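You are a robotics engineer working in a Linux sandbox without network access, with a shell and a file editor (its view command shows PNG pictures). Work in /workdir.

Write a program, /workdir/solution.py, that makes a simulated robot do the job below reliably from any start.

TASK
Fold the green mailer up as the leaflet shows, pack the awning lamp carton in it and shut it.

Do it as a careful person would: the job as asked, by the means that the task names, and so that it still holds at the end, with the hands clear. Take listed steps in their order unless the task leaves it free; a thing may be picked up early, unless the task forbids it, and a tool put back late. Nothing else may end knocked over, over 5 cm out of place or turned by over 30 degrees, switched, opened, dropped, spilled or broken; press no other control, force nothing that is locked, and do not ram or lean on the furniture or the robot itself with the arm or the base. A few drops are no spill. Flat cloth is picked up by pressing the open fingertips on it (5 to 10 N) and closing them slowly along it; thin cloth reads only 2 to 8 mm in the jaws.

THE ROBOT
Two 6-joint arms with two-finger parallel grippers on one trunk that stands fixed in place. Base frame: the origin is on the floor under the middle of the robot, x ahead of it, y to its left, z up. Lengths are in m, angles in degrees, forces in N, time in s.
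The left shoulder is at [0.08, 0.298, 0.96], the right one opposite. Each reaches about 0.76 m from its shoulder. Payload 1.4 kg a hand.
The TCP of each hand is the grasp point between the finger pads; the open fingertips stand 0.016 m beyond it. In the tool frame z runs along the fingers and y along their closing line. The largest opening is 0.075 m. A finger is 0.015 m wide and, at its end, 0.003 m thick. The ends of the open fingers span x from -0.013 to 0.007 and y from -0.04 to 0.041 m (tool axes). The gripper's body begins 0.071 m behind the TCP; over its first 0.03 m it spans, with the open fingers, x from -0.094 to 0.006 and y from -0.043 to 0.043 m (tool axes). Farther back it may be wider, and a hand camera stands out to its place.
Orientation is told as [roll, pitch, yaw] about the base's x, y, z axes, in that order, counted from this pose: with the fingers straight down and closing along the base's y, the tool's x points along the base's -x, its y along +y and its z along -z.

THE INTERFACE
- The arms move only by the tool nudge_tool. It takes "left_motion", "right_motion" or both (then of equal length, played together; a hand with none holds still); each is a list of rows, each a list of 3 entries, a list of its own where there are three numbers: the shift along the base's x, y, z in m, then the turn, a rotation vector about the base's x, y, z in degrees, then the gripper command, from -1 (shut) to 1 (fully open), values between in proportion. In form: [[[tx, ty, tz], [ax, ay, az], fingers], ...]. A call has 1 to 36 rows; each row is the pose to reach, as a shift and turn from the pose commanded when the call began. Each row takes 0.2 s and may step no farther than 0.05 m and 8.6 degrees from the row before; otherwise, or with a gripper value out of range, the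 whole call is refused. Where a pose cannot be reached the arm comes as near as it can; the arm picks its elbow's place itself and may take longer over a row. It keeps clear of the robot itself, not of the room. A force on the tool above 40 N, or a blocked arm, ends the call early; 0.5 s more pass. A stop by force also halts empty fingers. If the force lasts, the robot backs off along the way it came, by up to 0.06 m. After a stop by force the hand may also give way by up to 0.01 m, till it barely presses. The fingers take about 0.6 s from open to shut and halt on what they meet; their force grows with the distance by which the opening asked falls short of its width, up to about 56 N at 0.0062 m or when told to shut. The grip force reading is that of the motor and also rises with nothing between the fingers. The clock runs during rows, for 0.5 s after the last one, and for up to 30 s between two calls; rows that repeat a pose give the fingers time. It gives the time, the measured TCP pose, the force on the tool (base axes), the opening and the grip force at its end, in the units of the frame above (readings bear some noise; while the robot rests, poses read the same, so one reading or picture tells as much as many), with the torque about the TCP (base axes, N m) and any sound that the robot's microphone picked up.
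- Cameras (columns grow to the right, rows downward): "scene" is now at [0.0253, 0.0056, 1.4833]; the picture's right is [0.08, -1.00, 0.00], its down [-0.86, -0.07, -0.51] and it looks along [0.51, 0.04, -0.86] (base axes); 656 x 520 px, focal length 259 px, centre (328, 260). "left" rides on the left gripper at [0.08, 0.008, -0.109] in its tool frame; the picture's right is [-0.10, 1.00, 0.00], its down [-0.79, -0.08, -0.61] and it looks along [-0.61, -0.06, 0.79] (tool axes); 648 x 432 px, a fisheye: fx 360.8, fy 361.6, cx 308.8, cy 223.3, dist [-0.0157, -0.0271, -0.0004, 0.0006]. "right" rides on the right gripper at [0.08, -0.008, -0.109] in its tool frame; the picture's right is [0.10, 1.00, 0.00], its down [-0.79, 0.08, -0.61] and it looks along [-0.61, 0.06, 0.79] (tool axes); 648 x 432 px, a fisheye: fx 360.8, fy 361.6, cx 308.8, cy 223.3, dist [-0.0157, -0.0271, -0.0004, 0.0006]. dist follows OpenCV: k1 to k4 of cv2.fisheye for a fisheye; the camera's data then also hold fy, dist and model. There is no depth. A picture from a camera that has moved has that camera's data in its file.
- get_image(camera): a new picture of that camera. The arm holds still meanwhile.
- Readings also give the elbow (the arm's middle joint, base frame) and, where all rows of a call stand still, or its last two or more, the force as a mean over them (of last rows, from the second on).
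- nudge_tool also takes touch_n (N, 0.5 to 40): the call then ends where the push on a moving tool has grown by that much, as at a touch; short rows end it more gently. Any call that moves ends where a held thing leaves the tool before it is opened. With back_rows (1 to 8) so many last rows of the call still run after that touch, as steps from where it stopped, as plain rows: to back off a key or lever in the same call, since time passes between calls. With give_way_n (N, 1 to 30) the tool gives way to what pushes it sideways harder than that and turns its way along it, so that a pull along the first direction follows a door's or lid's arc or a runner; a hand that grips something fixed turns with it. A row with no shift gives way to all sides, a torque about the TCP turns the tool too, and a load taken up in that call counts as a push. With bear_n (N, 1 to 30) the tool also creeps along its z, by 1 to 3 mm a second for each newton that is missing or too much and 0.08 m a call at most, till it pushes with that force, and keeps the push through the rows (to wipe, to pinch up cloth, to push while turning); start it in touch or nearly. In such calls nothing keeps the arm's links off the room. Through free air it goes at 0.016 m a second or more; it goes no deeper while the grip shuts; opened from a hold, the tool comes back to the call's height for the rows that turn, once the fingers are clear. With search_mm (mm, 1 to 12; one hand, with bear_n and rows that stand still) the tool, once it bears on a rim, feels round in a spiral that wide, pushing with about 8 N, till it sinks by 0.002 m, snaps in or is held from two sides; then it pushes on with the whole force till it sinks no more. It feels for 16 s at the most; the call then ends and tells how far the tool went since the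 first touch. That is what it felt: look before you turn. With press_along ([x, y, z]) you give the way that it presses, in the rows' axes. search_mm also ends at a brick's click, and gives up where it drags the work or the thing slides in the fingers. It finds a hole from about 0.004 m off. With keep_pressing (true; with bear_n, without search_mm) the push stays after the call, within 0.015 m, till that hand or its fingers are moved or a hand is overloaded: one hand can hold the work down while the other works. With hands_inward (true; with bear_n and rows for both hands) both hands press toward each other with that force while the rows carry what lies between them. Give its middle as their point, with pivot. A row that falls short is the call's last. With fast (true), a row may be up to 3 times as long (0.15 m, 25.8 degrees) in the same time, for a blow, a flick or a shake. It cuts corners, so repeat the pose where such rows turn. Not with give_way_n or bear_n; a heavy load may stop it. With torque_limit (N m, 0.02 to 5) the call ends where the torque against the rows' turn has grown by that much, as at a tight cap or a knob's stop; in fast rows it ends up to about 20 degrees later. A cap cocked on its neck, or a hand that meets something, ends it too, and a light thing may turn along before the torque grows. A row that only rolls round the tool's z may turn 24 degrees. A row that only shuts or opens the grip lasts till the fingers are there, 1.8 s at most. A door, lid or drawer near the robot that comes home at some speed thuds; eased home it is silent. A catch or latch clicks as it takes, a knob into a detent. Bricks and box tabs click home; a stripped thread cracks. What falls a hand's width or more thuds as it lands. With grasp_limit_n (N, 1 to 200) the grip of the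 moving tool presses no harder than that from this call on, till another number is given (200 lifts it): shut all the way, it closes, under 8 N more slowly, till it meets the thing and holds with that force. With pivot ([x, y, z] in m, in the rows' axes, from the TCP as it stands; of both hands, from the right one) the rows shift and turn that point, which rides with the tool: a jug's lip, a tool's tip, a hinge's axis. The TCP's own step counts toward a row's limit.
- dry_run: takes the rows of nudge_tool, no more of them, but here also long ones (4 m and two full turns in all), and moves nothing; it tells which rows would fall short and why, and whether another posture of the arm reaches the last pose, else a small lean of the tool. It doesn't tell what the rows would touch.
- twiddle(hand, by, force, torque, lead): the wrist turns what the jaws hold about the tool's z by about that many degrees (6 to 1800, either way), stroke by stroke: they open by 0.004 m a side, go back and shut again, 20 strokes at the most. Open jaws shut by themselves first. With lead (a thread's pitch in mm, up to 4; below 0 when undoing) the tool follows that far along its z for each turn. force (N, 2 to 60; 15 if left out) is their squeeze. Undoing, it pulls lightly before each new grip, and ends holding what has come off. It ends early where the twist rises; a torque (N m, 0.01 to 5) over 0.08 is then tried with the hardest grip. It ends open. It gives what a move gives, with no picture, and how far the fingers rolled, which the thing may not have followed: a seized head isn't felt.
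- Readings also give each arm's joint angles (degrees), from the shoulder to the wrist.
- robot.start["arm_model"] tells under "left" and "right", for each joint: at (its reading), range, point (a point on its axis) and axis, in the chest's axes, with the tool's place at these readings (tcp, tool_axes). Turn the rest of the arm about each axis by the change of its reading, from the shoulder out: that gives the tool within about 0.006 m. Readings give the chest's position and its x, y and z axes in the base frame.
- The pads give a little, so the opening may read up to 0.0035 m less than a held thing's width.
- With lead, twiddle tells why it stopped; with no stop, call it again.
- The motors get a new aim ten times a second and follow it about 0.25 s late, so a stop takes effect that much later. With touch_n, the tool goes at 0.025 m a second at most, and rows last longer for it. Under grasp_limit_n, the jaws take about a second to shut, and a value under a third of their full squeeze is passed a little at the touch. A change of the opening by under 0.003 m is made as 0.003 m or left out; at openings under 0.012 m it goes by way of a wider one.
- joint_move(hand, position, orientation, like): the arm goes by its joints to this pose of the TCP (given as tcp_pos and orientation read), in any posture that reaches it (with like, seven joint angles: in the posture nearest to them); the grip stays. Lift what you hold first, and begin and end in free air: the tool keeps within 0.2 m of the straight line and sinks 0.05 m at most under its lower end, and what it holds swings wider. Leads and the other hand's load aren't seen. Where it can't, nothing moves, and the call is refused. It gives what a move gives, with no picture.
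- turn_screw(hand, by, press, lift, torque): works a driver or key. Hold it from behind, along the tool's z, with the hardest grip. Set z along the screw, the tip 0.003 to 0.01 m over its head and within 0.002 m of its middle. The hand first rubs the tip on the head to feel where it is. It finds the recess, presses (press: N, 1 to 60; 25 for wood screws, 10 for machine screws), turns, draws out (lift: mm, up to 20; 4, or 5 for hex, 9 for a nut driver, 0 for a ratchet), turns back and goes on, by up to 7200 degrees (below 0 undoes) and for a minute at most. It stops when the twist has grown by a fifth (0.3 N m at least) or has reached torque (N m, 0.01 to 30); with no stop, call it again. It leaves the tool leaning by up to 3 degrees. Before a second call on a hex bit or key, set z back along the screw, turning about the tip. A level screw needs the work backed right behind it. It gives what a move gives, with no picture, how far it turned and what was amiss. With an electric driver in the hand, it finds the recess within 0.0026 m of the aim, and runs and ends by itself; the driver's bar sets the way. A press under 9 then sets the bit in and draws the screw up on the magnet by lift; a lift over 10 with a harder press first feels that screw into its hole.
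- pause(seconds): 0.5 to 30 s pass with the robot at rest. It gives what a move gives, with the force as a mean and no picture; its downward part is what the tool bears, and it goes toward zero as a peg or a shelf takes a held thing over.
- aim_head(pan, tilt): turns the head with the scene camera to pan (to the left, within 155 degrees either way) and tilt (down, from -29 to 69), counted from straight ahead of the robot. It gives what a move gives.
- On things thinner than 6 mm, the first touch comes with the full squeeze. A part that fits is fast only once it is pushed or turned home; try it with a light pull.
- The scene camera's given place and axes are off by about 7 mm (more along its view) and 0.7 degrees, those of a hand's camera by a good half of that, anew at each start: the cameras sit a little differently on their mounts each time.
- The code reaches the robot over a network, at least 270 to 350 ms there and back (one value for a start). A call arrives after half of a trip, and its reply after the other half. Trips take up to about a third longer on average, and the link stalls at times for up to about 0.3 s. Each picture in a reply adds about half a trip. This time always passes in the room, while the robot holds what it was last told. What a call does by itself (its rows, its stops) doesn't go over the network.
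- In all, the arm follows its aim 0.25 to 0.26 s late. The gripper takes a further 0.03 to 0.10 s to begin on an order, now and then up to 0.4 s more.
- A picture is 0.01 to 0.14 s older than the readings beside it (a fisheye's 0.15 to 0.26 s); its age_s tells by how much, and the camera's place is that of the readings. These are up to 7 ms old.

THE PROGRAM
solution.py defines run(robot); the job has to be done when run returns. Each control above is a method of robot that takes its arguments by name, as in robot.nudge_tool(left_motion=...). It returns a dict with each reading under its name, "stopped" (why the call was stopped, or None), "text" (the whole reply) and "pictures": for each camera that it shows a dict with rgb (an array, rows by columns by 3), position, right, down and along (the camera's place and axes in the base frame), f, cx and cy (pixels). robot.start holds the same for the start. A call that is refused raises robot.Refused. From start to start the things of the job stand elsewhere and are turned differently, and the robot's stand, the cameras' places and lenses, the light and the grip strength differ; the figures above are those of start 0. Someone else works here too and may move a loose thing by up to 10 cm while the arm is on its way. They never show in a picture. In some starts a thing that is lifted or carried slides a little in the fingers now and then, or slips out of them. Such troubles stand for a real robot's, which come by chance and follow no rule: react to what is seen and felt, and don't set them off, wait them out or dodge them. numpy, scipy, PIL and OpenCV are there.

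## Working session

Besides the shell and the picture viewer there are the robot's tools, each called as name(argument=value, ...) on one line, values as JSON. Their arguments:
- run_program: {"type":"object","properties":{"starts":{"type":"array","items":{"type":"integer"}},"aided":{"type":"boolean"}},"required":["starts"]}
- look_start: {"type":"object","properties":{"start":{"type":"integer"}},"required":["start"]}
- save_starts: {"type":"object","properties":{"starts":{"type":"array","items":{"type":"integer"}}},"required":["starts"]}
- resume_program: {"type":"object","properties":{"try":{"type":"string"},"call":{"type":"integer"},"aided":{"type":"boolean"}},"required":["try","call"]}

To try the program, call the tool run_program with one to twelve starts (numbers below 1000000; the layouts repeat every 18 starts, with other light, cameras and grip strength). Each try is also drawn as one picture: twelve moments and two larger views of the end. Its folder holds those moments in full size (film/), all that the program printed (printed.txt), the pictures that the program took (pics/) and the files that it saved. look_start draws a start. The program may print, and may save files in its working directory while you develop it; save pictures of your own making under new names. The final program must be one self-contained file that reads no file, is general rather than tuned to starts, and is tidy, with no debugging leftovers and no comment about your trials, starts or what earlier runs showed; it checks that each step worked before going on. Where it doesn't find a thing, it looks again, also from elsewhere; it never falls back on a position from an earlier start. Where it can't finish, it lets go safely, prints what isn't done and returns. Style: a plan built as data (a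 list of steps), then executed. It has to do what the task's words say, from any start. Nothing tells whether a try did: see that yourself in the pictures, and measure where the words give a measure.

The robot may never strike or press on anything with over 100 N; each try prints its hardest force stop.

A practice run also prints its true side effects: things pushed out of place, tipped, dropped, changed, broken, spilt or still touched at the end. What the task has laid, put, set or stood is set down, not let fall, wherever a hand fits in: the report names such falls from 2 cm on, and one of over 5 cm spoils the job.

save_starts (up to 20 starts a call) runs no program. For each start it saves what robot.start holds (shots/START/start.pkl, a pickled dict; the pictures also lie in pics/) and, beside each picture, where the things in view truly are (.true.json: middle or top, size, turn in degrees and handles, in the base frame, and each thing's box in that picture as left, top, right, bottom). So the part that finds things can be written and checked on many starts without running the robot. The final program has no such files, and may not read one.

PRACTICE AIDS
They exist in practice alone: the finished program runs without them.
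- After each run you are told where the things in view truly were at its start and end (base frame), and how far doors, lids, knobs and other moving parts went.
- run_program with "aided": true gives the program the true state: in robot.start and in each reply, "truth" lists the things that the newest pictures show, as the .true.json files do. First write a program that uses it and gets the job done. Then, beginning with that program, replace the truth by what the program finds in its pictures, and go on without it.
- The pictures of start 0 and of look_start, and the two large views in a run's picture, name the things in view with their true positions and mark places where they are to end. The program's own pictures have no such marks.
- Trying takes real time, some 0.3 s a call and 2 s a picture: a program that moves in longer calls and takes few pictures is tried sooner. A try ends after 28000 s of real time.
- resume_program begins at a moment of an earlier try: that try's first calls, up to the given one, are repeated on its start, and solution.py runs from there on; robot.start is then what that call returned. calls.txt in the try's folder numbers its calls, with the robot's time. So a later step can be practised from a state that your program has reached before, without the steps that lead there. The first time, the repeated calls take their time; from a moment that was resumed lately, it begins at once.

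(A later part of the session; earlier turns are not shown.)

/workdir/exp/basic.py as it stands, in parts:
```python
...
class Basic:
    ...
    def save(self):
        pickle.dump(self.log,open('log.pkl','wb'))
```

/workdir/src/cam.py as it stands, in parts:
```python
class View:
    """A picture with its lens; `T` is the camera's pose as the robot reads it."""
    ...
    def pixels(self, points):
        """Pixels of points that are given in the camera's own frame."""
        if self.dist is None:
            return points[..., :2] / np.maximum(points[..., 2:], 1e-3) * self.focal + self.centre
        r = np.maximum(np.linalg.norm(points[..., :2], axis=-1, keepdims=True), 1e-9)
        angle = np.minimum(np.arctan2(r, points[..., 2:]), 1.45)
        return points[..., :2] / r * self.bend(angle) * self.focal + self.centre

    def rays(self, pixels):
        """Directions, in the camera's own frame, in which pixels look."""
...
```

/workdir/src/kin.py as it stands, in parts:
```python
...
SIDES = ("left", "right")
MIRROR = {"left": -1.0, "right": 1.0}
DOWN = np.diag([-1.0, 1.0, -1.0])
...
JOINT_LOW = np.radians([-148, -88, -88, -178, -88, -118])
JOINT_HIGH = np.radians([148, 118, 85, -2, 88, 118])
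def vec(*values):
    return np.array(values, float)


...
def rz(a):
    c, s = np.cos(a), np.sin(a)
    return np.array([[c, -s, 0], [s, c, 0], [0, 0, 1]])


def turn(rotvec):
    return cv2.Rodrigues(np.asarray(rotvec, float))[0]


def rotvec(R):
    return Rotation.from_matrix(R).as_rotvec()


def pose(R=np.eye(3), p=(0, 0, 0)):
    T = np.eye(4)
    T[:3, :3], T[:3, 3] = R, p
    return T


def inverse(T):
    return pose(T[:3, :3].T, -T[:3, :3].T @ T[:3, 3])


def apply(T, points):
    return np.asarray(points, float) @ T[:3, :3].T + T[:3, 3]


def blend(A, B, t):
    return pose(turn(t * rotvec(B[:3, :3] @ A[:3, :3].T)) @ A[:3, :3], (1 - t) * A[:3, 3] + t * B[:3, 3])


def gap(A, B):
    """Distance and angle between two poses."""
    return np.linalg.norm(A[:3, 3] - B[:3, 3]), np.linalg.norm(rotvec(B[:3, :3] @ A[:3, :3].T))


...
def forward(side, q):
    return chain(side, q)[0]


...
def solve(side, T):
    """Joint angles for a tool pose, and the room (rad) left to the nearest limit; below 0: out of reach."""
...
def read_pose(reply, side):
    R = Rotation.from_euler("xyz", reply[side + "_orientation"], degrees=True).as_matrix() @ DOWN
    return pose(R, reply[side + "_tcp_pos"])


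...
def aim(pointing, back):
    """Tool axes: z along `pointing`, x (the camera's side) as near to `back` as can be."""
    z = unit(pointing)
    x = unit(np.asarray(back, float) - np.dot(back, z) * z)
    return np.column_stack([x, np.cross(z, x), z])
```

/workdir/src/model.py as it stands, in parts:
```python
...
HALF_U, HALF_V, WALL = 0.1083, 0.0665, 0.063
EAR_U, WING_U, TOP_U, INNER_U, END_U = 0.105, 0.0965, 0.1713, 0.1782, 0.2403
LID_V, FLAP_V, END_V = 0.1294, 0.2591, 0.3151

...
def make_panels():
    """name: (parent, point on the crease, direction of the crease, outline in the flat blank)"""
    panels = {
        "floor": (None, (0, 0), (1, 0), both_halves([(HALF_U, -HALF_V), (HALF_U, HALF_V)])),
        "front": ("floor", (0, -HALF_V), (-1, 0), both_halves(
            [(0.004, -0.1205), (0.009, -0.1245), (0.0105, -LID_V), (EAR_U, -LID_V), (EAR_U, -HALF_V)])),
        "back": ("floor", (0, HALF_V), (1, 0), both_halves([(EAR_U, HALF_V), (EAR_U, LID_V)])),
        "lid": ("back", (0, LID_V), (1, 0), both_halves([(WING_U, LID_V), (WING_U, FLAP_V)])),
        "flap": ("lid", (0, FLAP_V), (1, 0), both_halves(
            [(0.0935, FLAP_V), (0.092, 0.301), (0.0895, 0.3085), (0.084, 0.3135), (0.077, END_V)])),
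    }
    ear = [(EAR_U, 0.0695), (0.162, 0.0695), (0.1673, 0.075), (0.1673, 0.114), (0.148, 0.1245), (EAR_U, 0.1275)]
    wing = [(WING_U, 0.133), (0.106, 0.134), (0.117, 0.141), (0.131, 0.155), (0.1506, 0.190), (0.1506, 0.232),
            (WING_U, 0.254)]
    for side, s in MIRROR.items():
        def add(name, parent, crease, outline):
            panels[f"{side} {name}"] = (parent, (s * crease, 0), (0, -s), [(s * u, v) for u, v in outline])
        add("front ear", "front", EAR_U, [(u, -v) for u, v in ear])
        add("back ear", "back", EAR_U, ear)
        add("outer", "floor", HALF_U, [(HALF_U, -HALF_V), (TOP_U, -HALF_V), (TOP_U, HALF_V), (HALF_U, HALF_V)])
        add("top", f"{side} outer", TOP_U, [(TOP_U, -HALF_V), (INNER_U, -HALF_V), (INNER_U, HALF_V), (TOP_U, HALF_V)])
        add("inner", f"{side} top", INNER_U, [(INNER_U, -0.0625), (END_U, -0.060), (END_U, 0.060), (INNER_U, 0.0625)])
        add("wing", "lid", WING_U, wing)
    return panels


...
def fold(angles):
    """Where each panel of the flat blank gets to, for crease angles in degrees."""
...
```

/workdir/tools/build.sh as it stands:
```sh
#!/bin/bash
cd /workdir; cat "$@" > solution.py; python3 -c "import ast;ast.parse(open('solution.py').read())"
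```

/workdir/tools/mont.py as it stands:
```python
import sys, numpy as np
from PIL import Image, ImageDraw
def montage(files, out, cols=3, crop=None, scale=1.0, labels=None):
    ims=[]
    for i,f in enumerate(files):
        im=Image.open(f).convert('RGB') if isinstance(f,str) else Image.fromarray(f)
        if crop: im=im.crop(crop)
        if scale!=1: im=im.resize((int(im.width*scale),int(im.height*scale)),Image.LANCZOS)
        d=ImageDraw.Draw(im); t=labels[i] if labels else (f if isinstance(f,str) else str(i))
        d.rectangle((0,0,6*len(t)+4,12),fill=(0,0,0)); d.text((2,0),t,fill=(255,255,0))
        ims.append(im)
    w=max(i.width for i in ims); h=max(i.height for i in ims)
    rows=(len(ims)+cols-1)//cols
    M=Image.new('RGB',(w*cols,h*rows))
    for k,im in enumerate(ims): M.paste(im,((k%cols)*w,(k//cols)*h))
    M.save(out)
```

View /workdir/out/m1.png

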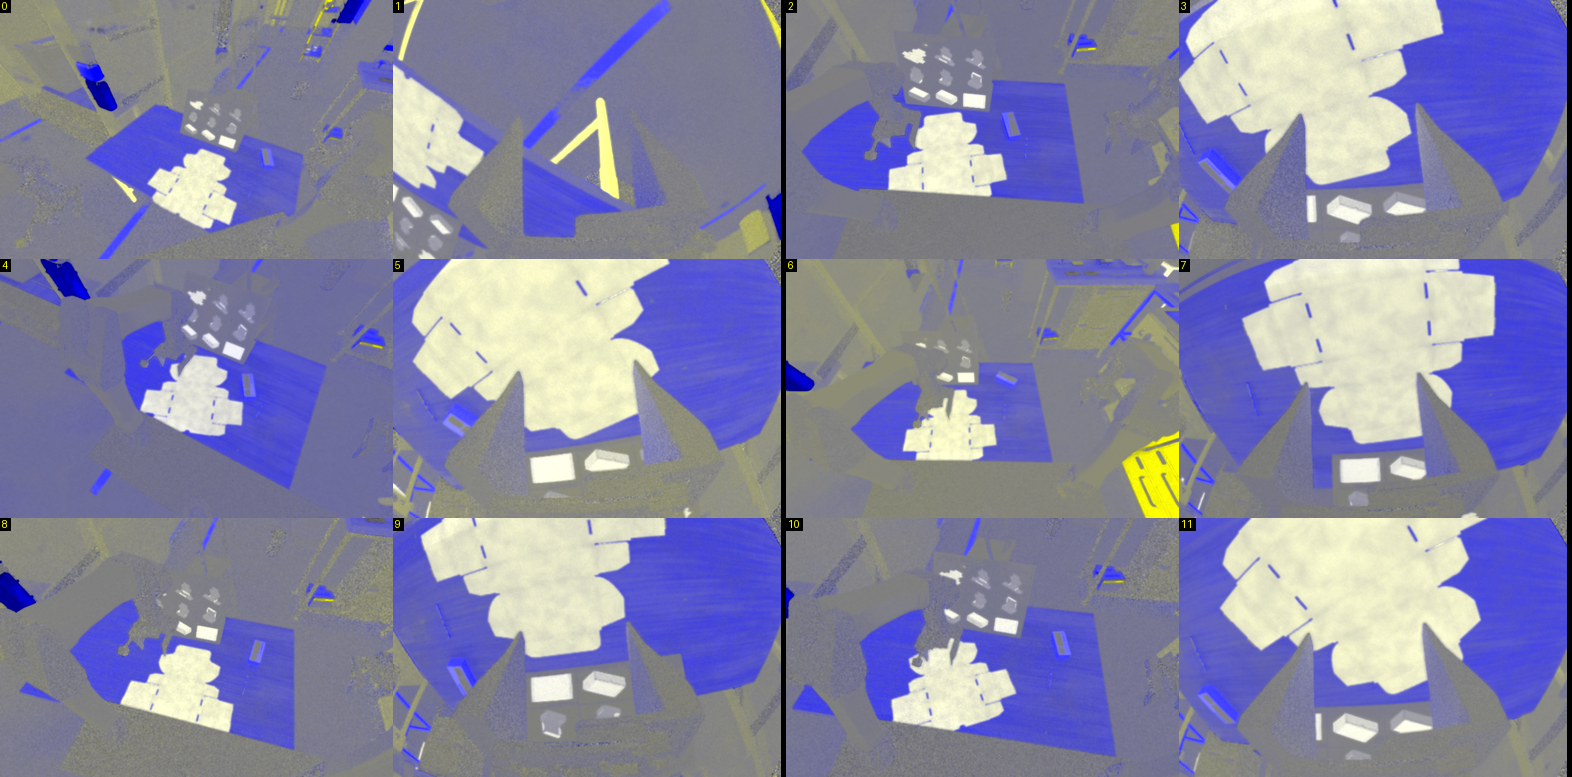

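```bash
cd /workdir; cat > src/fit.py <<'E'


def sample(image, pixels):
    shape = pixels.shape[:-1]
    flat = pixels.reshape(-1, 2).astype(np.float32)
    flat = np.pad(flat, ((0, -len(flat) % 256), (0, 0))).reshape(-1, 256, 2)
    values = cv2.remap(image, flat[..., 0], flat[..., 1], cv2.INTER_LINEAR, borderValue=0)
    return values.reshape(-1, *image.shape[2:])[:int(np.prod(shape))].reshape(*shape, *image.shape[2:])


class Colours:
    """What each pixel of a picture shows: green card, the table's wood, or anything bright enough to be background."""

    def __init__(self, rgb):
        r, g, b = cv2.split(cv2.GaussianBlur(rgb.astype(np.float32), (0, 0), 0.7))
        over_red, over_blue = (g - r) / (g + r + 12), (g - b) / (g + b + 12)
        self.tint = g - r
        self.green = ((over_red > 0.09) & (over_blue > 0.05) & (over_blue > 0.3 * over_red) & (g > 22)).astype(np.float32)
        self.wood = ((over_red < -0.025) & (over_blue > 0.07) & (r > 70)).astype(np.float32)
        self.clear = np.maximum(self.wood, (over_red < 0.06) & (g > 100))


def silhouette(view, C, placed, names=PANELS):
    """Mask of the mailer as a camera sees it; C takes the mailer's frame to the camera's."""
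    mask = np.zeros(view.rgb.shape[:2], np.uint8)
    for name in names:
        ring = apply(C @ placed[name], OUTLINES[name][2])
        if ring[:, 2].max() > 0:
            outline = np.round(np.clip(view.pixels(ring), -3000, 3000) * 8).astype(np.int32)
            cv2.fillPoly(mask, [outline], 1, shift=3)
    return mask.astype(np.float32)


def rim_points(view, C, placed, skip=()):
    """Points of the panels' rims that lie on the silhouette: (panel, point in the flat blank, outward in the picture)."""
    mask, found = silhouette(view, C, placed), []
    for name, (points, outward, _) in OUTLINES.items():
        if name in skip:
            continue
        T = C @ placed[name]
        sight = inverse(T)[:3, 3] - points
        upper = (sight[:, 2] > 0) ^ (np.sum(sight * outward, 1) > 0)
        points = points + np.outer(np.where(upper, 0.5, -0.5), vec(0, 0, CARD))
        local = apply(T, points)
        at = view.pixels(local)
        along = view.pixels(apply(T, points + 0.001 * np.cross(outward, vec(0, 0, 1)))) - at
        normal = along[:, ::-1] * (1, -1) / (np.linalg.norm(along, axis=1, keepdims=True) + 1e-9)
        normal *= np.sign(np.sum(normal * (view.pixels(apply(T, points + 0.001 * outward)) - at), 1))[:, None]
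        seen = (local[:, 2] > 0.25 * np.linalg.norm(local, axis=1)) & (np.linalg.norm(along, axis=1) > 0.1)
        seen &= np.all((at > 3) & (at < np.array(mask.shape[::-1]) - 4), 1)
        for distance in (2.5, 4.5, 7):
            seen &= sample(mask, at + distance * normal) < 0.3
        if seen.any():
            found.append((name, points[seen], normal[seen]))
    return found


def find_edges(colours, at, normal, reach):
    """How far along each normal the card really ends against the background; NaN where that is not seen."""
    steps = np.arange(-reach - 4, reach + 4.5, 1.0)
    lines = at[:, None] + steps[:, None] * normal[:, None]
    green, clear, tint = (sample(m, lines) for m in (colours.green, colours.clear, colours.tint))
    fall = tint[:, 3:-5] - tint[:, 5:-3]
    valid = (green[:, 1:-7] > 0.5) & (clear[:, 7:-1] > 0.5) & (clear[:, 8:] > 0.5)
    padded = np.pad(fall, ((0, 0), (1, 1)), mode="edge")
    valid &= (fall >= padded[:, :-2]) & (fall >= padded[:, 2:]) & (fall > 6)
    score = np.where(valid, np.minimum(fall, 25) - np.abs(steps[4:-4]) * 12 / reach, -1e3)
    k, rows = score.argmax(1), np.arange(len(at))
    a, b, c = padded[rows, k], padded[rows, k + 1], padded[rows, k + 2]
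    offset = steps[4:-4][k] + np.clip(0.5 * (a - c) / np.minimum(a - 2 * b + c, -1e-3), -0.5, 0.5)
    return np.where(valid.any(1), offset, np.nan)


class Fit:
    """Fits parameters, each of spread `sigma` about 0, so that the model's silhouette lies on the card's edges.
    `scenes` lists (view, function of the parameters giving mailer-to-camera); `shape` gives the crease angles."""

    def __init__(self, scenes, shape, sigma, start=None, reaches=(24, 12, 6, 3), skip=()):
        sigma = np.asarray(sigma, float)
        x = np.zeros(len(sigma)) if start is None else np.array(start, float)
        for view, _ in scenes:
            view.colours = getattr(view, "colours", None) or Colours(view.rgb)
        self.count, self.rms, information = 0, np.inf, np.eye(len(x))
        for reach in reaches:
            placed = fold(shape(x))
            rims = [rim_points(view, camera(x), placed, skip) for view, camera in scenes]
            if not any(rims):
                break

            def project(y):
                moved = fold(shape(y))
                return [view.pixels(apply(camera(y), np.vstack([apply(moved[n], p) for n, p, _ in rim])))
                        for (view, camera), rim in zip(scenes, rims) if rim]

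            at, normals = project(x), [np.vstack([r[2] for r in rim]) for rim in rims if rim]
            seen = [view for (view, _), rim in zip(scenes, rims) if rim]
            offset = np.concatenate([find_edges(v.colours, a, n, reach) for v, a, n in zip(seen, at, normals)])
            at, normal, good = np.vstack(at), np.vstack(normals), np.isfinite(offset)
            J = np.column_stack([np.sum((np.vstack(project(x + 1e-3 * d)) - at) * normal, 1) / 1e-3
                                 for d in np.diag(sigma)])[good]
            offset, step = offset[good], np.zeros(len(x))
            for width in np.geomspace(reach, max(0.6, reach / 8), 6):
                weight = 1 / (1 + ((offset - J @ step) / width) ** 2) ** 2 / (4 * max(1.0, reach / 6) ** 2)
                information = J.T @ (J * weight[:, None]) + np.eye(len(x))
                step = np.linalg.solve(information, J.T @ (weight * offset) - x / sigma)
            x = x + step * sigma
            miss = np.abs(offset - J @ step)
            self.count, self.rms = int((miss < 1.5).sum()), np.sqrt(np.mean(np.minimum(miss, 1.5) ** 2)) if len(miss) else np.inf
        self.x, self.covariance = x, np.linalg.inv(information) * np.outer(sigma, sigma)


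def nudged(x, pivot=(0, 0, 0)):
    """A small motion: x[:3] shifts, x[3:6] turns about the pivot."""
    R = turn(x[3:6])
    return pose(R, np.asarray(pivot) - R @ pivot + x[:3])


def best_overlap(view, cameras, placed):
    """Which of several mailer-to-camera poses puts the card on green and its surroundings on wood."""
    view.colours = getattr(view, "colours", None) or Colours(view.rgb)
    rim = rim_points(view, cameras[0], placed)
    if not rim:
        return 0
    points = np.vstack([apply(placed[n], p) for n, p, _ in rim])[::2]
    normal = np.vstack([r[2] for r in rim])[::2]
    sign = cv2.GaussianBlur(view.colours.green - view.colours.wood, (0, 0), 3)
    at = view.pixels(np.array([apply(C, points) for C in cameras]))
    return int(np.argmax((sample(sign, at - 7 * normal) - sample(sign, at + 7 * normal)).sum(1)))
E
cat > tools/dev.py <<'E'
import pickle,json,sys,os,glob
sys.path.insert(0,'/workdir/tools')
from mont import montage
from PIL import Image, ImageDraw
for f in ['kin','cam','model','fit']: exec(open(f'/workdir/src/{f}.py').read())
np.set_printoptions(precision=4,suppress=True,linewidth=200)
def load(path):
    p=json.load(open(path+'.json')); p['rgb']=np.array(Image.open(path+'.png').convert('RGB')); return View(p)
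def truths(i):
    T={}
    for c in ['scene','left','right']:
        for t in json.load(open(f'/workdir/shots/{i}/pics/000_{c}.true.json'))['things']: T[t['name']]=t
    return T
def truth(i):
    m=truths(i)['green mailer']; return pose(rz(np.radians(m['yaw'])),[m['centre'][0],m['centre'][1],0.74])
def overlay(V,C,angles={},scale=2):
    im=cv2.resize(V.rgb,None,fx=scale,fy=scale,interpolation=cv2.INTER_CUBIC); placed=fold(angles)
    for n in PANELS:
        px=V.pixels(apply(C@placed[n],OUTLINES[n][0]+[0,0,CARD/2]))
        for p in px: 
            if abs(p).max()<2000: cv2.circle(im,tuple(np.round(((p+0.5)*scale-0.5)*8).astype(int).tolist()),6,(255,0,0),-1,cv2.LINE_AA,3)
    return im
GRID=[vec(0,0,0,a,b,c)*np.pi/180 for a in sorted(np.arange(-7.5,7.6,1.5),key=abs) for b in sorted(np.arange(-7.5,7.6,1.5),key=abs) for c in (0,-3,3)]
def handfit(V,B,angles={}):
    C0=inverse(V.T)@B
    cam=lambda x: nudged(x)@C0
    k=best_overlap(V,[cam(x) for x in GRID],fold(angles))
    F=Fit([(V,cam)],lambda x:angles,[0.015]*3+[0.07]*3,GRID[k],reaches=(24,16,10,6,3,3))
    return F,cam(F.x)
E
cat > tools/t_fit.py <<'E'
exec(open('/workdir/tools/dev.py').read())
ims=[]; R={}
for i in range(18):
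    V=load(f'shots/{i}/pics/000_left'); t=time.time(); F,C=handfit(V,truth(i))
    print(i,F.count,round(F.rms,2),F.x[:3],np.degrees(F.x[3:]).round(1),np.sqrt(np.diag(F.covariance))[:3],round(time.time()-t,2))
    if i in (0,13): ims.append(overlay(V,C))
    if F.count>150:
        V.colours=Colours(V.rgb)
        for n,p,nm in rim_points(V,C,fold({})):
            at=V.pixels(apply(C,p)); off=find_edges(V.colours,at,nm,5)
            ray=V.rays(at+np.nan_to_num(off)[:,None]*nm)@C[:3,:3]; o=inverse(C)[:3,3]
            q=o+ray*((p[:,2]-o[2])/ray[:,2])[:,None]
            for a,b,f in zip(p,q,off):
                if np.isfinite(f): R.setdefault((round(abs(a[0]),4),round(a[1],4)),[]).append((b-a)[:2]*[np.sign(a[0]),1])
montage(ims,'out/m1.png',1)
im=np.full((1500,900,3),255,np.uint8)
P=lambda p:(int(p[0]*3200+30),int(1060-p[1]*3200))
for n,pn in PANELS.items():
    cv2.polylines(im,[np.array([P(p) for p in pn[3]])],True,(0,0,0),1)
for k,v in R.items():
    d=np.median(v,0); cv2.line(im,P(k),P(k+d*10),(255,0,0),2)
Image.fromarray(im).save('out/m2.png')
E
python3 tools/t_fit.py
```

```text
0 279 0.59 [-0.0032  0.0085 -0.0091] [ 4.8 -0.   1.8] [0.003  0.0016 0.0006] 0.11
1 152 0.44 [-0.0092  0.0062  0.0032] [2.2 1.3 1. ] [0.0034 0.0036 0.005 ] 0.12
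2 230 0.62 [ 0.0003 -0.0022 -0.0016] [-1.9 -0.2  0.8] [0.003  0.0017 0.0008] 0.11
3 264 0.69 [ 0.0004 -0.0024 -0.0012] [-1.2 -0.4 -0. ] [0.0018 0.0018 0.0011] 0.11
4 268 0.57 [ 0.0072 -0.0075  0.0036] [-2.6 -3.8  6. ] [0.0024 0.0016 0.0009] 0.11
5 232 0.66 [ 0.0006  0.003  -0.0054] [ 1.4 -1.8 -0.8] [0.0026 0.002  0.0011] 0.12
6 165 0.68 [-0.0101 -0.0036  0.0077] [-2.   0.6 -6.5] [0.0033 0.0031 0.0027] 0.1
7 230 0.65 [-0.0129  0.0013  0.0084] [-1.   1.2 -6.5] [0.0029 0.0015 0.0005] 0.1
8 216 0.74 [-0.0017  0.0039 -0.0022] [ 2.2 -1.8 -2.5] [0.0029 0.0017 0.0009] 0.1
9 226 0.7 [ 0.0058 -0.0048 -0.0015] [-2.5 -1.9  1. ] [0.003  0.0016 0.0012] 0.1
10 236 0.59 [-0.0015 -0.003   0.0044] [0.9 0.6 1.6] [0.0023 0.0024 0.0009] 0.1
11 181 0.7 [0.0017 0.0089 0.0139] [3.3 1.4 0.4] [0.0036 0.0022 0.0023] 0.1
12 215 0.6 [-0.003   0.0049 -0.0025] [ 2.1  1.5 -5. ] [0.0024 0.0021 0.0007] 0.09
13 257 0.65 [-0.0038  0.0022  0.0015] [-1.3  0.4  1.1] [0.003  0.0016 0.0007] 0.1
14 214 0.67 [-0.0005  0.0033  0.0091] [ 3.2  0.7 -2. ] [0.0045 0.003  0.0013] 0.08
15 231 0.58 [-0.0096 -0.0078  0.0095] [-3.  -0.1 -5.3] [0.0017 0.0017 0.0006] 0.09
16 222 0.7 [-0.0002  0.0016 -0.0027] [ 0.3  0.  -1. ] [0.0031 0.0019 0.0006] 0.08
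17 251 0.64 [ 0.0013  0.0007 -0.0012] [ 0.3 -1.1  3.3] [0.0023 0.0017 0.0005] 0.08
```

View /workdir/out/m2.png

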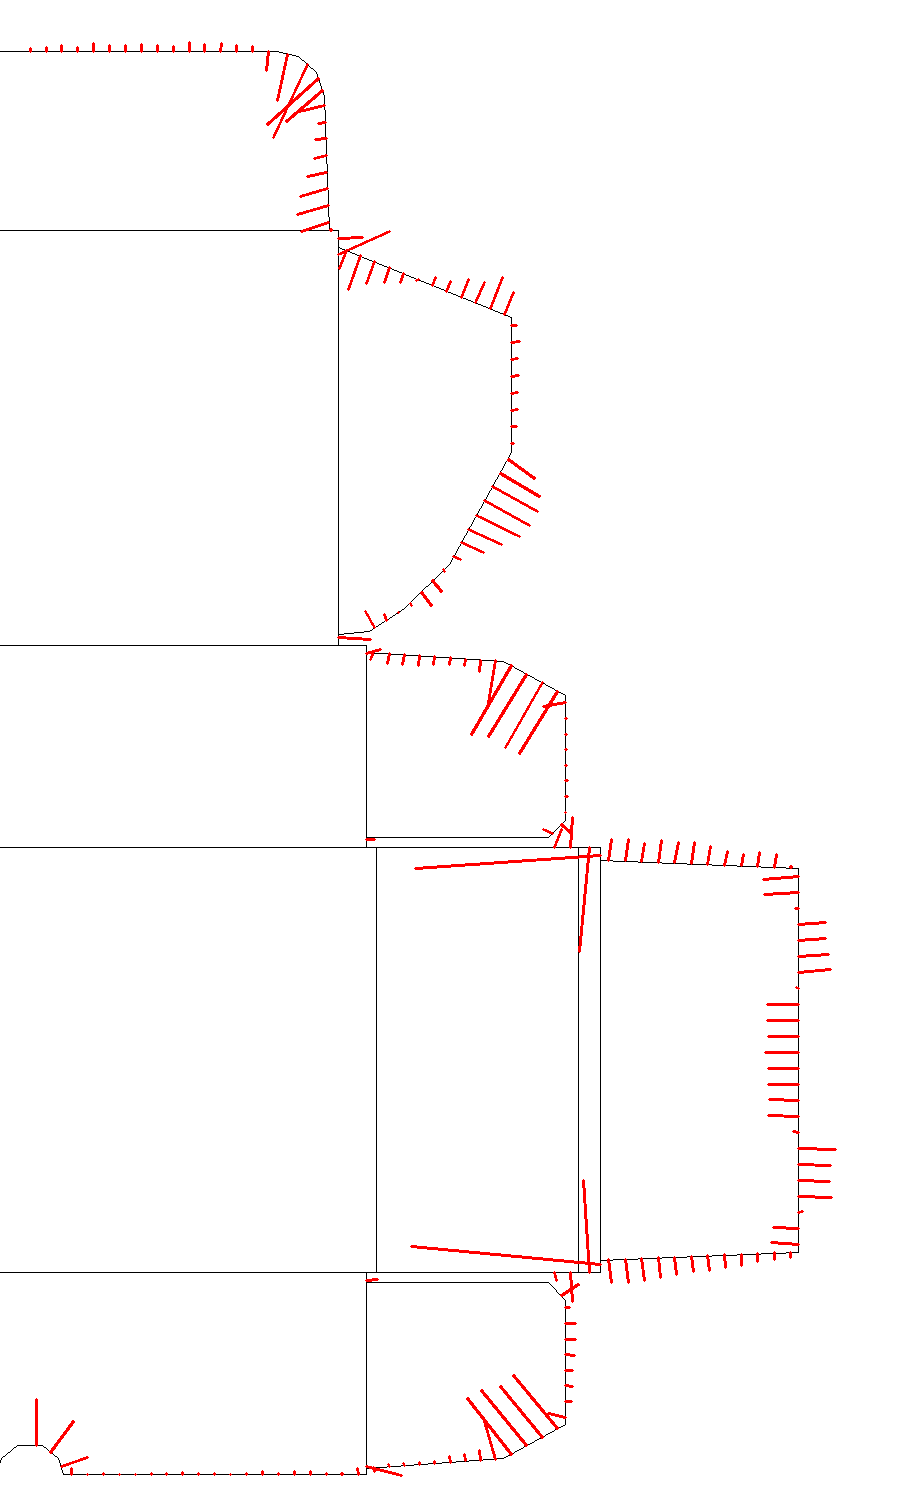

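```bash
cd /workdir; python3 - <<'E'
s=open('src/model.py').read()
s=s.replace("0.1713, 0.1782, 0.2403","0.1713, 0.1782, 0.2392").replace("0.2591, 0.3151","0.2591, 0.3153")
s=s.replace("[(0.0935, FLAP_V), (0.092, 0.301), (0.0895, 0.3085), (0.084, 0.3135), (0.077, END_V)]","[(0.0925, FLAP_V), (0.0918, 0.299), (0.0888, 0.3065), (0.083, 0.3122), (0.075, END_V)]")
s=s.replace("(0.1673, 0.075), (0.1673, 0.114), (0.148, 0.1245), (EAR_U, 0.1275)","(0.1674, 0.0745), (0.1674, 0.1118), (0.145, 0.1243), (EAR_U, 0.1272)")
s=s.replace("""(0.106, 0.134), (0.117, 0.141), (0.131, 0.155), (0.1506, 0.190), (0.1506, 0.232),
            (WING_U, 0.254)]""","""(0.106, 0.1343), (0.1175, 0.1408), (0.131, 0.155), (0.141, 0.170), (0.1507, 0.188),
            (0.1507, 0.233), (WING_U, 0.2527)]""")
s=s.replace("[(INNER_U, -0.0625), (END_U, -0.060), (END_U, 0.060), (INNER_U, 0.0625)]","[(INNER_U, -0.0632), (END_U, -0.0602), (END_U, 0.0602), (INNER_U, 0.0632)]")
s=s.replace("[(TOP_U, -HALF_V), (INNER_U, -HALF_V), (INNER_U, HALF_V), (TOP_U, HALF_V)]","[(TOP_U, -0.0635), (INNER_U, -0.0635), (INNER_U, 0.0635), (TOP_U, 0.0635)]")
s=s.replace("(0.004, -0.1205), (0.009, -0.1245), (0.0105, -LID_V)","(0.003, -0.119), (0.008, -0.1225), (0.0108, -LID_V)")
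open('src/model.py','w').write(s)
E
cat > exp/hands.py <<'E'
import pickle
np.set_printoptions(precision=4, suppress=True, linewidth=170)
FRICTION=np.radians([0.4,0.88,0.95,1.05,0.95,1.0])
TIP=vec(0,0,0.016)
GRID=[vec(0,0,0,a,b,c)*np.pi/180 for a in sorted(np.arange(-7.5,7.6,1.5),key=abs) for b in sorted(np.arange(-7.5,7.6,1.5),key=abs) for c in (0,-4,4)]
SHORT={'front wall':'front','back wall':'back','lid':'lid','tuck flap':'flap'}
for _s in SIDES:
    SHORT.update({_s+' front ear':_s+' front ear',_s+' back ear':_s+' back ear',_s+' outer wall':_s+' outer',_s+' wall top':_s+' top',_s+' inner wall':_s+' inner',_s+' lid wing':_s+' wing'})
def tool(tip,pointing,back,at=TIP):
    R=aim(pointing,back); return pose(R,np.asarray(tip,float)-R@at)
class Hands:
    def __init__(self, robot, state=None):
        self.robot=robot; self.last=robot.start; self.log=[]; self.t0=time.time()
        self.cmd={s:read_pose(robot.start,s) for s in SIDES}
        self.want={s:solve(s,self.cmd[s])[0] for s in SIDES}
        self.lead={s:np.zeros(6) for s in SIDES}
        self.dq={s:np.zeros(6) for s in SIDES}
        self.grip={s:1.0 for s in SIDES}; self.ang={}; self.box=None; self.calls=0
        if state: self.__dict__.update(pickle.loads(state))
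        self.note(robot.start); self.states={}
    def note(self,r):
        for t in r.get('truth') or []:
            n=t['name'][13:]
            if t['name']=='green mailer': self.box=pose(rz(np.radians(t['yaw'])),[t['centre'][0],t['centre'][1],0.74]); self.tilt=(t['tilt'],t['centre'][2])
            elif n in SHORT: self.ang[SHORT[n]]=t['now']
            elif 'carton' in t['name']: self.carton=t
    def mark(self):
        self.calls+=1
        self.states[self.calls]=pickle.dumps({k:getattr(self,k) for k in('cmd','want','lead','dq','grip','ang','box','calls')})
    def true(self,s): return forward(s,solve(s,read_pose(self.last,s))[0]+self.dq[s])
    def wanted(self,s): return inverse(self.box)@forward(s,self.want[s]+self.dq[s])
    def tip(self,s,at=TIP): return apply(inverse(self.box)@self.true(s),at)
    def show(self,tag,sides=SIDES):
        print(f"[{self.calls}] {tag} t={self.last['time_s']} box",self.box[:2,3].round(3),round(np.degrees(np.arctan2(self.box[1,0],self.box[0,0]))),self.tilt,
              ' '.join(f"{s[0]}{(self.tip(s)*1000).round(0).astype(int)} F{(self.box[:3,:3].T@self.last[s+'_wrist_force']).round(0).astype(int)}" for s in sides),
              {k:round(v) for k,v in self.ang.items() if abs(v)>1.5})
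    def play(self,qs,grips=None,**kw):
        args={}
        for s,Q in qs.items():
            C=self.cmd[s]; g=(grips or {}).get(s,self.grip[s]); rows=[]
            for q in Q:
                self.lead[s]=np.clip(self.lead[s]+(q-self.want[s])/np.radians(0.25),-1,1); self.want[s]=q
                T=forward(s,q+FRICTION*self.lead[s])
                rows.append([(T[:3,3]-C[:3,3]).tolist(),np.degrees(rotvec(T[:3,:3]@C[:3,:3].T)).tolist(),float(g)])
            args[s+'_motion']=rows; self.cmd[s]=T; self.grip[s]=g
        r=self.robot.nudge_tool(**args,**kw); self.last=r; self.note(r); self.mark()
        if r['stopped']: print('STOPPED',r['stopped'])
        if 'heard' in r['text'] or 'sound' in r['text']: print([l for l in r['text'].split('\n') if 'heard' in l or 'sound' in l])
        self.log.append(dict(kind='move',qs=qs,cmd=dict(self.cmd),lead=dict(self.lead),real=time.time()-self.t0,r={k:v for k,v in r.items() if k not in('pictures',)}))
        return r
    def go(self,ways,grips=None,step=0.02,ang=4.5,hold=0,frame=None,**kw):
        """ways: side -> pose or list of poses in the box frame (lists of equal length)"""
        F=self.box if frame is None else frame
        ways={s:[F@T for T in (w if isinstance(w,list) else [w])] for s,w in ways.items()}
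        at={s:forward(s,self.want[s]+self.dq[s]) for s in ways}; qs={s:[] for s in ways}
        for k in range(len(next(iter(ways.values())))):
            n=1
            for s in ways:
                d,a=gap(at[s],ways[s][k]); n=max(n,int(np.ceil(d/step)),int(np.ceil(np.degrees(a)/ang)))
            for s in ways:
                for i in range(n):
                    q,room=solve(s,blend(at[s],ways[s][k],(i+1)/n))
                    if room<0: print('NO ROOM',s,np.degrees(q).round(0),room)
                    qs[s].append(np.clip(q-self.dq[s],JOINT_LOW,JOINT_HIGH))
                at[s]=ways[s][k]
        for s in qs: qs[s]+=[qs[s][-1]]*hold
        N=len(qs[s])
        for k in range(0,N,36): r=self.play({s:Q[k:k+36] for s,Q in qs.items()},grips,**kw)
        return r
    def pic(self,cam):
        r=self.robot.get_image(camera=cam); self.note(r); self.mark()
        self.log.append(dict(kind='pic',cam=cam,pic=r['pictures'][cam],cmd=dict(self.cmd),lead=dict(self.lead),real=time.time()-self.t0,box=self.box,ang=dict(self.ang),r={k:v for k,v in self.last.items() if k not in('pictures','truth')}))
        return View(r['pictures'][cam])
    def locate(self,s,first=False):
        V=self.pic(s); Tr=read_pose(self.last,s); q=solve(s,Tr)[0]; M=inverse(Tr)@V.T
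        dq0=self.dq[s]; C0=inverse(forward(s,q+dq0)@M)@self.box
        x0=np.zeros(6)
        if first:
            k=best_overlap(V,[nudged(x)@C0 for x in GRID],fold(self.ang))
            F=Fit([(V,lambda x:nudged(x)@C0)],lambda x:self.ang,[0.015]*3+[0.07]*3,GRID[k],reaches=(24,16,10,6))
            x0=solve(s,self.box@inverse(nudged(F.x)@C0)@inverse(M))[0]-q-dq0
        F=Fit([(V,lambda x:inverse(forward(s,q+dq0+x)@M)@self.box)],lambda x:self.ang,np.radians([1,1,1,2,2,2])*(3 if first else 1),x0,reaches=(20,12,6,3))
        before=self.tip(s)
        if F.count>30: self.dq[s]=dq0+F.x
        print('locate',s,F.count,round(F.rms,2),np.degrees(self.dq[s]).round(1),'tip moved',((self.tip(s)-before)*1000).round(1))
        self.states[self.calls]=pickle.dumps({k:getattr(self,k) for k in('cmd','want','lead','dq','grip','ang','box','calls')})
    def save(self):
        pickle.dump(dict(log=self.log,states=self.states),open('log.pkl','wb')); print('real',time.time()-self.t0)
def run(robot):
    H=Hands(robot,globals().get('STATE'))
    try: main(H)
    except Exception:
        import traceback; print(traceback.format_exc())
    H.save()
E
cat > exp/e2.py <<'E'
def calib(H):
    rng=np.random.default_rng(1)
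    park={'left':pose(DOWN,[0.28,0.42,0.95]),'right':pose(DOWN,[0.28,-0.38,0.95])}
    H.go(park,frame=np.eye(4),step=0.03)
    for s in SIDES:
        k=0
        while k<14:
            d=turn(np.radians(rng.uniform(-1,1,3)*[35,35,0]))@vec(0,0,-1); a=rng.uniform(-1.3,1.3)
            T=tool([MIRROR[s]*rng.uniform(-0.05,0.17),rng.uniform(-0.05,0.13),rng.uniform(0.07,0.16)],d,[np.sin(a),-np.cos(a),0])
            W=H.box@T; q,room=solve(s,W)
            cam=apply(W,[0.08,0,-0.109])
            if room<0.15 or cam[0]<0.2 or cam[2]<0.9: continue
            H.go({s:T},step=0.03,ang=6,hold=1); H.locate(s,k==0); k+=1
        H.go({s:park[s]},frame=np.eye(4),step=0.03)
def main(H):
    if abs(H.box[0,3]-0.422)>0.01: return calib(H)
    back=(0,-1,0); a=np.radians(20); pr=(-np.sin(a),0,-np.cos(a))
    H.go({'left':tool([-0.04,0,0.10],(0.2,0,-1),back),'right':tool([0.22,0,0.10],pr,back)},step=0.03)
    H.locate('left',True); H.locate('right',True); H.pic('scene'); H.show('hover')
    R=aim(pr,back); sg=np.sign(R[0,1]); A=vec(0,sg*0.0375,0.016)
    H.go({'left':tool([-0.04,0,0.03],(0.2,0,-1),back),'right':tool([0.265,0,0.03],pr,back,A)},{'left':-1})
    H.locate('left'); H.locate('right'); H.show('low')
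    H.go({'left':tool([-0.04,0,-0.025],(0.2,0,-1),back),'right':tool([0.265,0,-0.008],pr,back,A)},step=0.012)
    H.show('down'); H.locate('right'); print('A',H.tip('right',A))
    for p in [(0.245,0,-0.008),(0.228,0,-0.006),(0.226,0,0.004),(0.224,0,0.012),(0.22,0,0.022),(0.21,0,0.035),(0.19,0,0.045)]:
        H.go({'right':tool(p,pr,back,A)},step=0.006); H.show(str(p)); print('   A',H.tip('right',A))
    H.pic('right'); H.pic('scene')
E
tools/build.sh src/kin.py src/cam.py src/model.py src/fit.py exp/hands.py exp/e2.py; python3 tools/t_fit.py | head -4
```

```text
0 291 0.39 [-0.0022  0.009  -0.0094] [ 4.8 -0.1  1.7] [0.0025 0.0014 0.0005] 0.11
1 152 0.29 [-0.0094  0.0064  0.0019] [2.2 1.4 1.1] [0.0033 0.0034 0.005 ] 0.1
2 237 0.42 [ 0.0002 -0.0021 -0.002 ] [-1.9 -0.2  0.8] [0.0026 0.0014 0.0007] 0.1
3 275 0.44 [-0.0003 -0.0022 -0.0017] [-1.2 -0.3 -0. ] [0.0017 0.0015 0.001 ] 0.1
```

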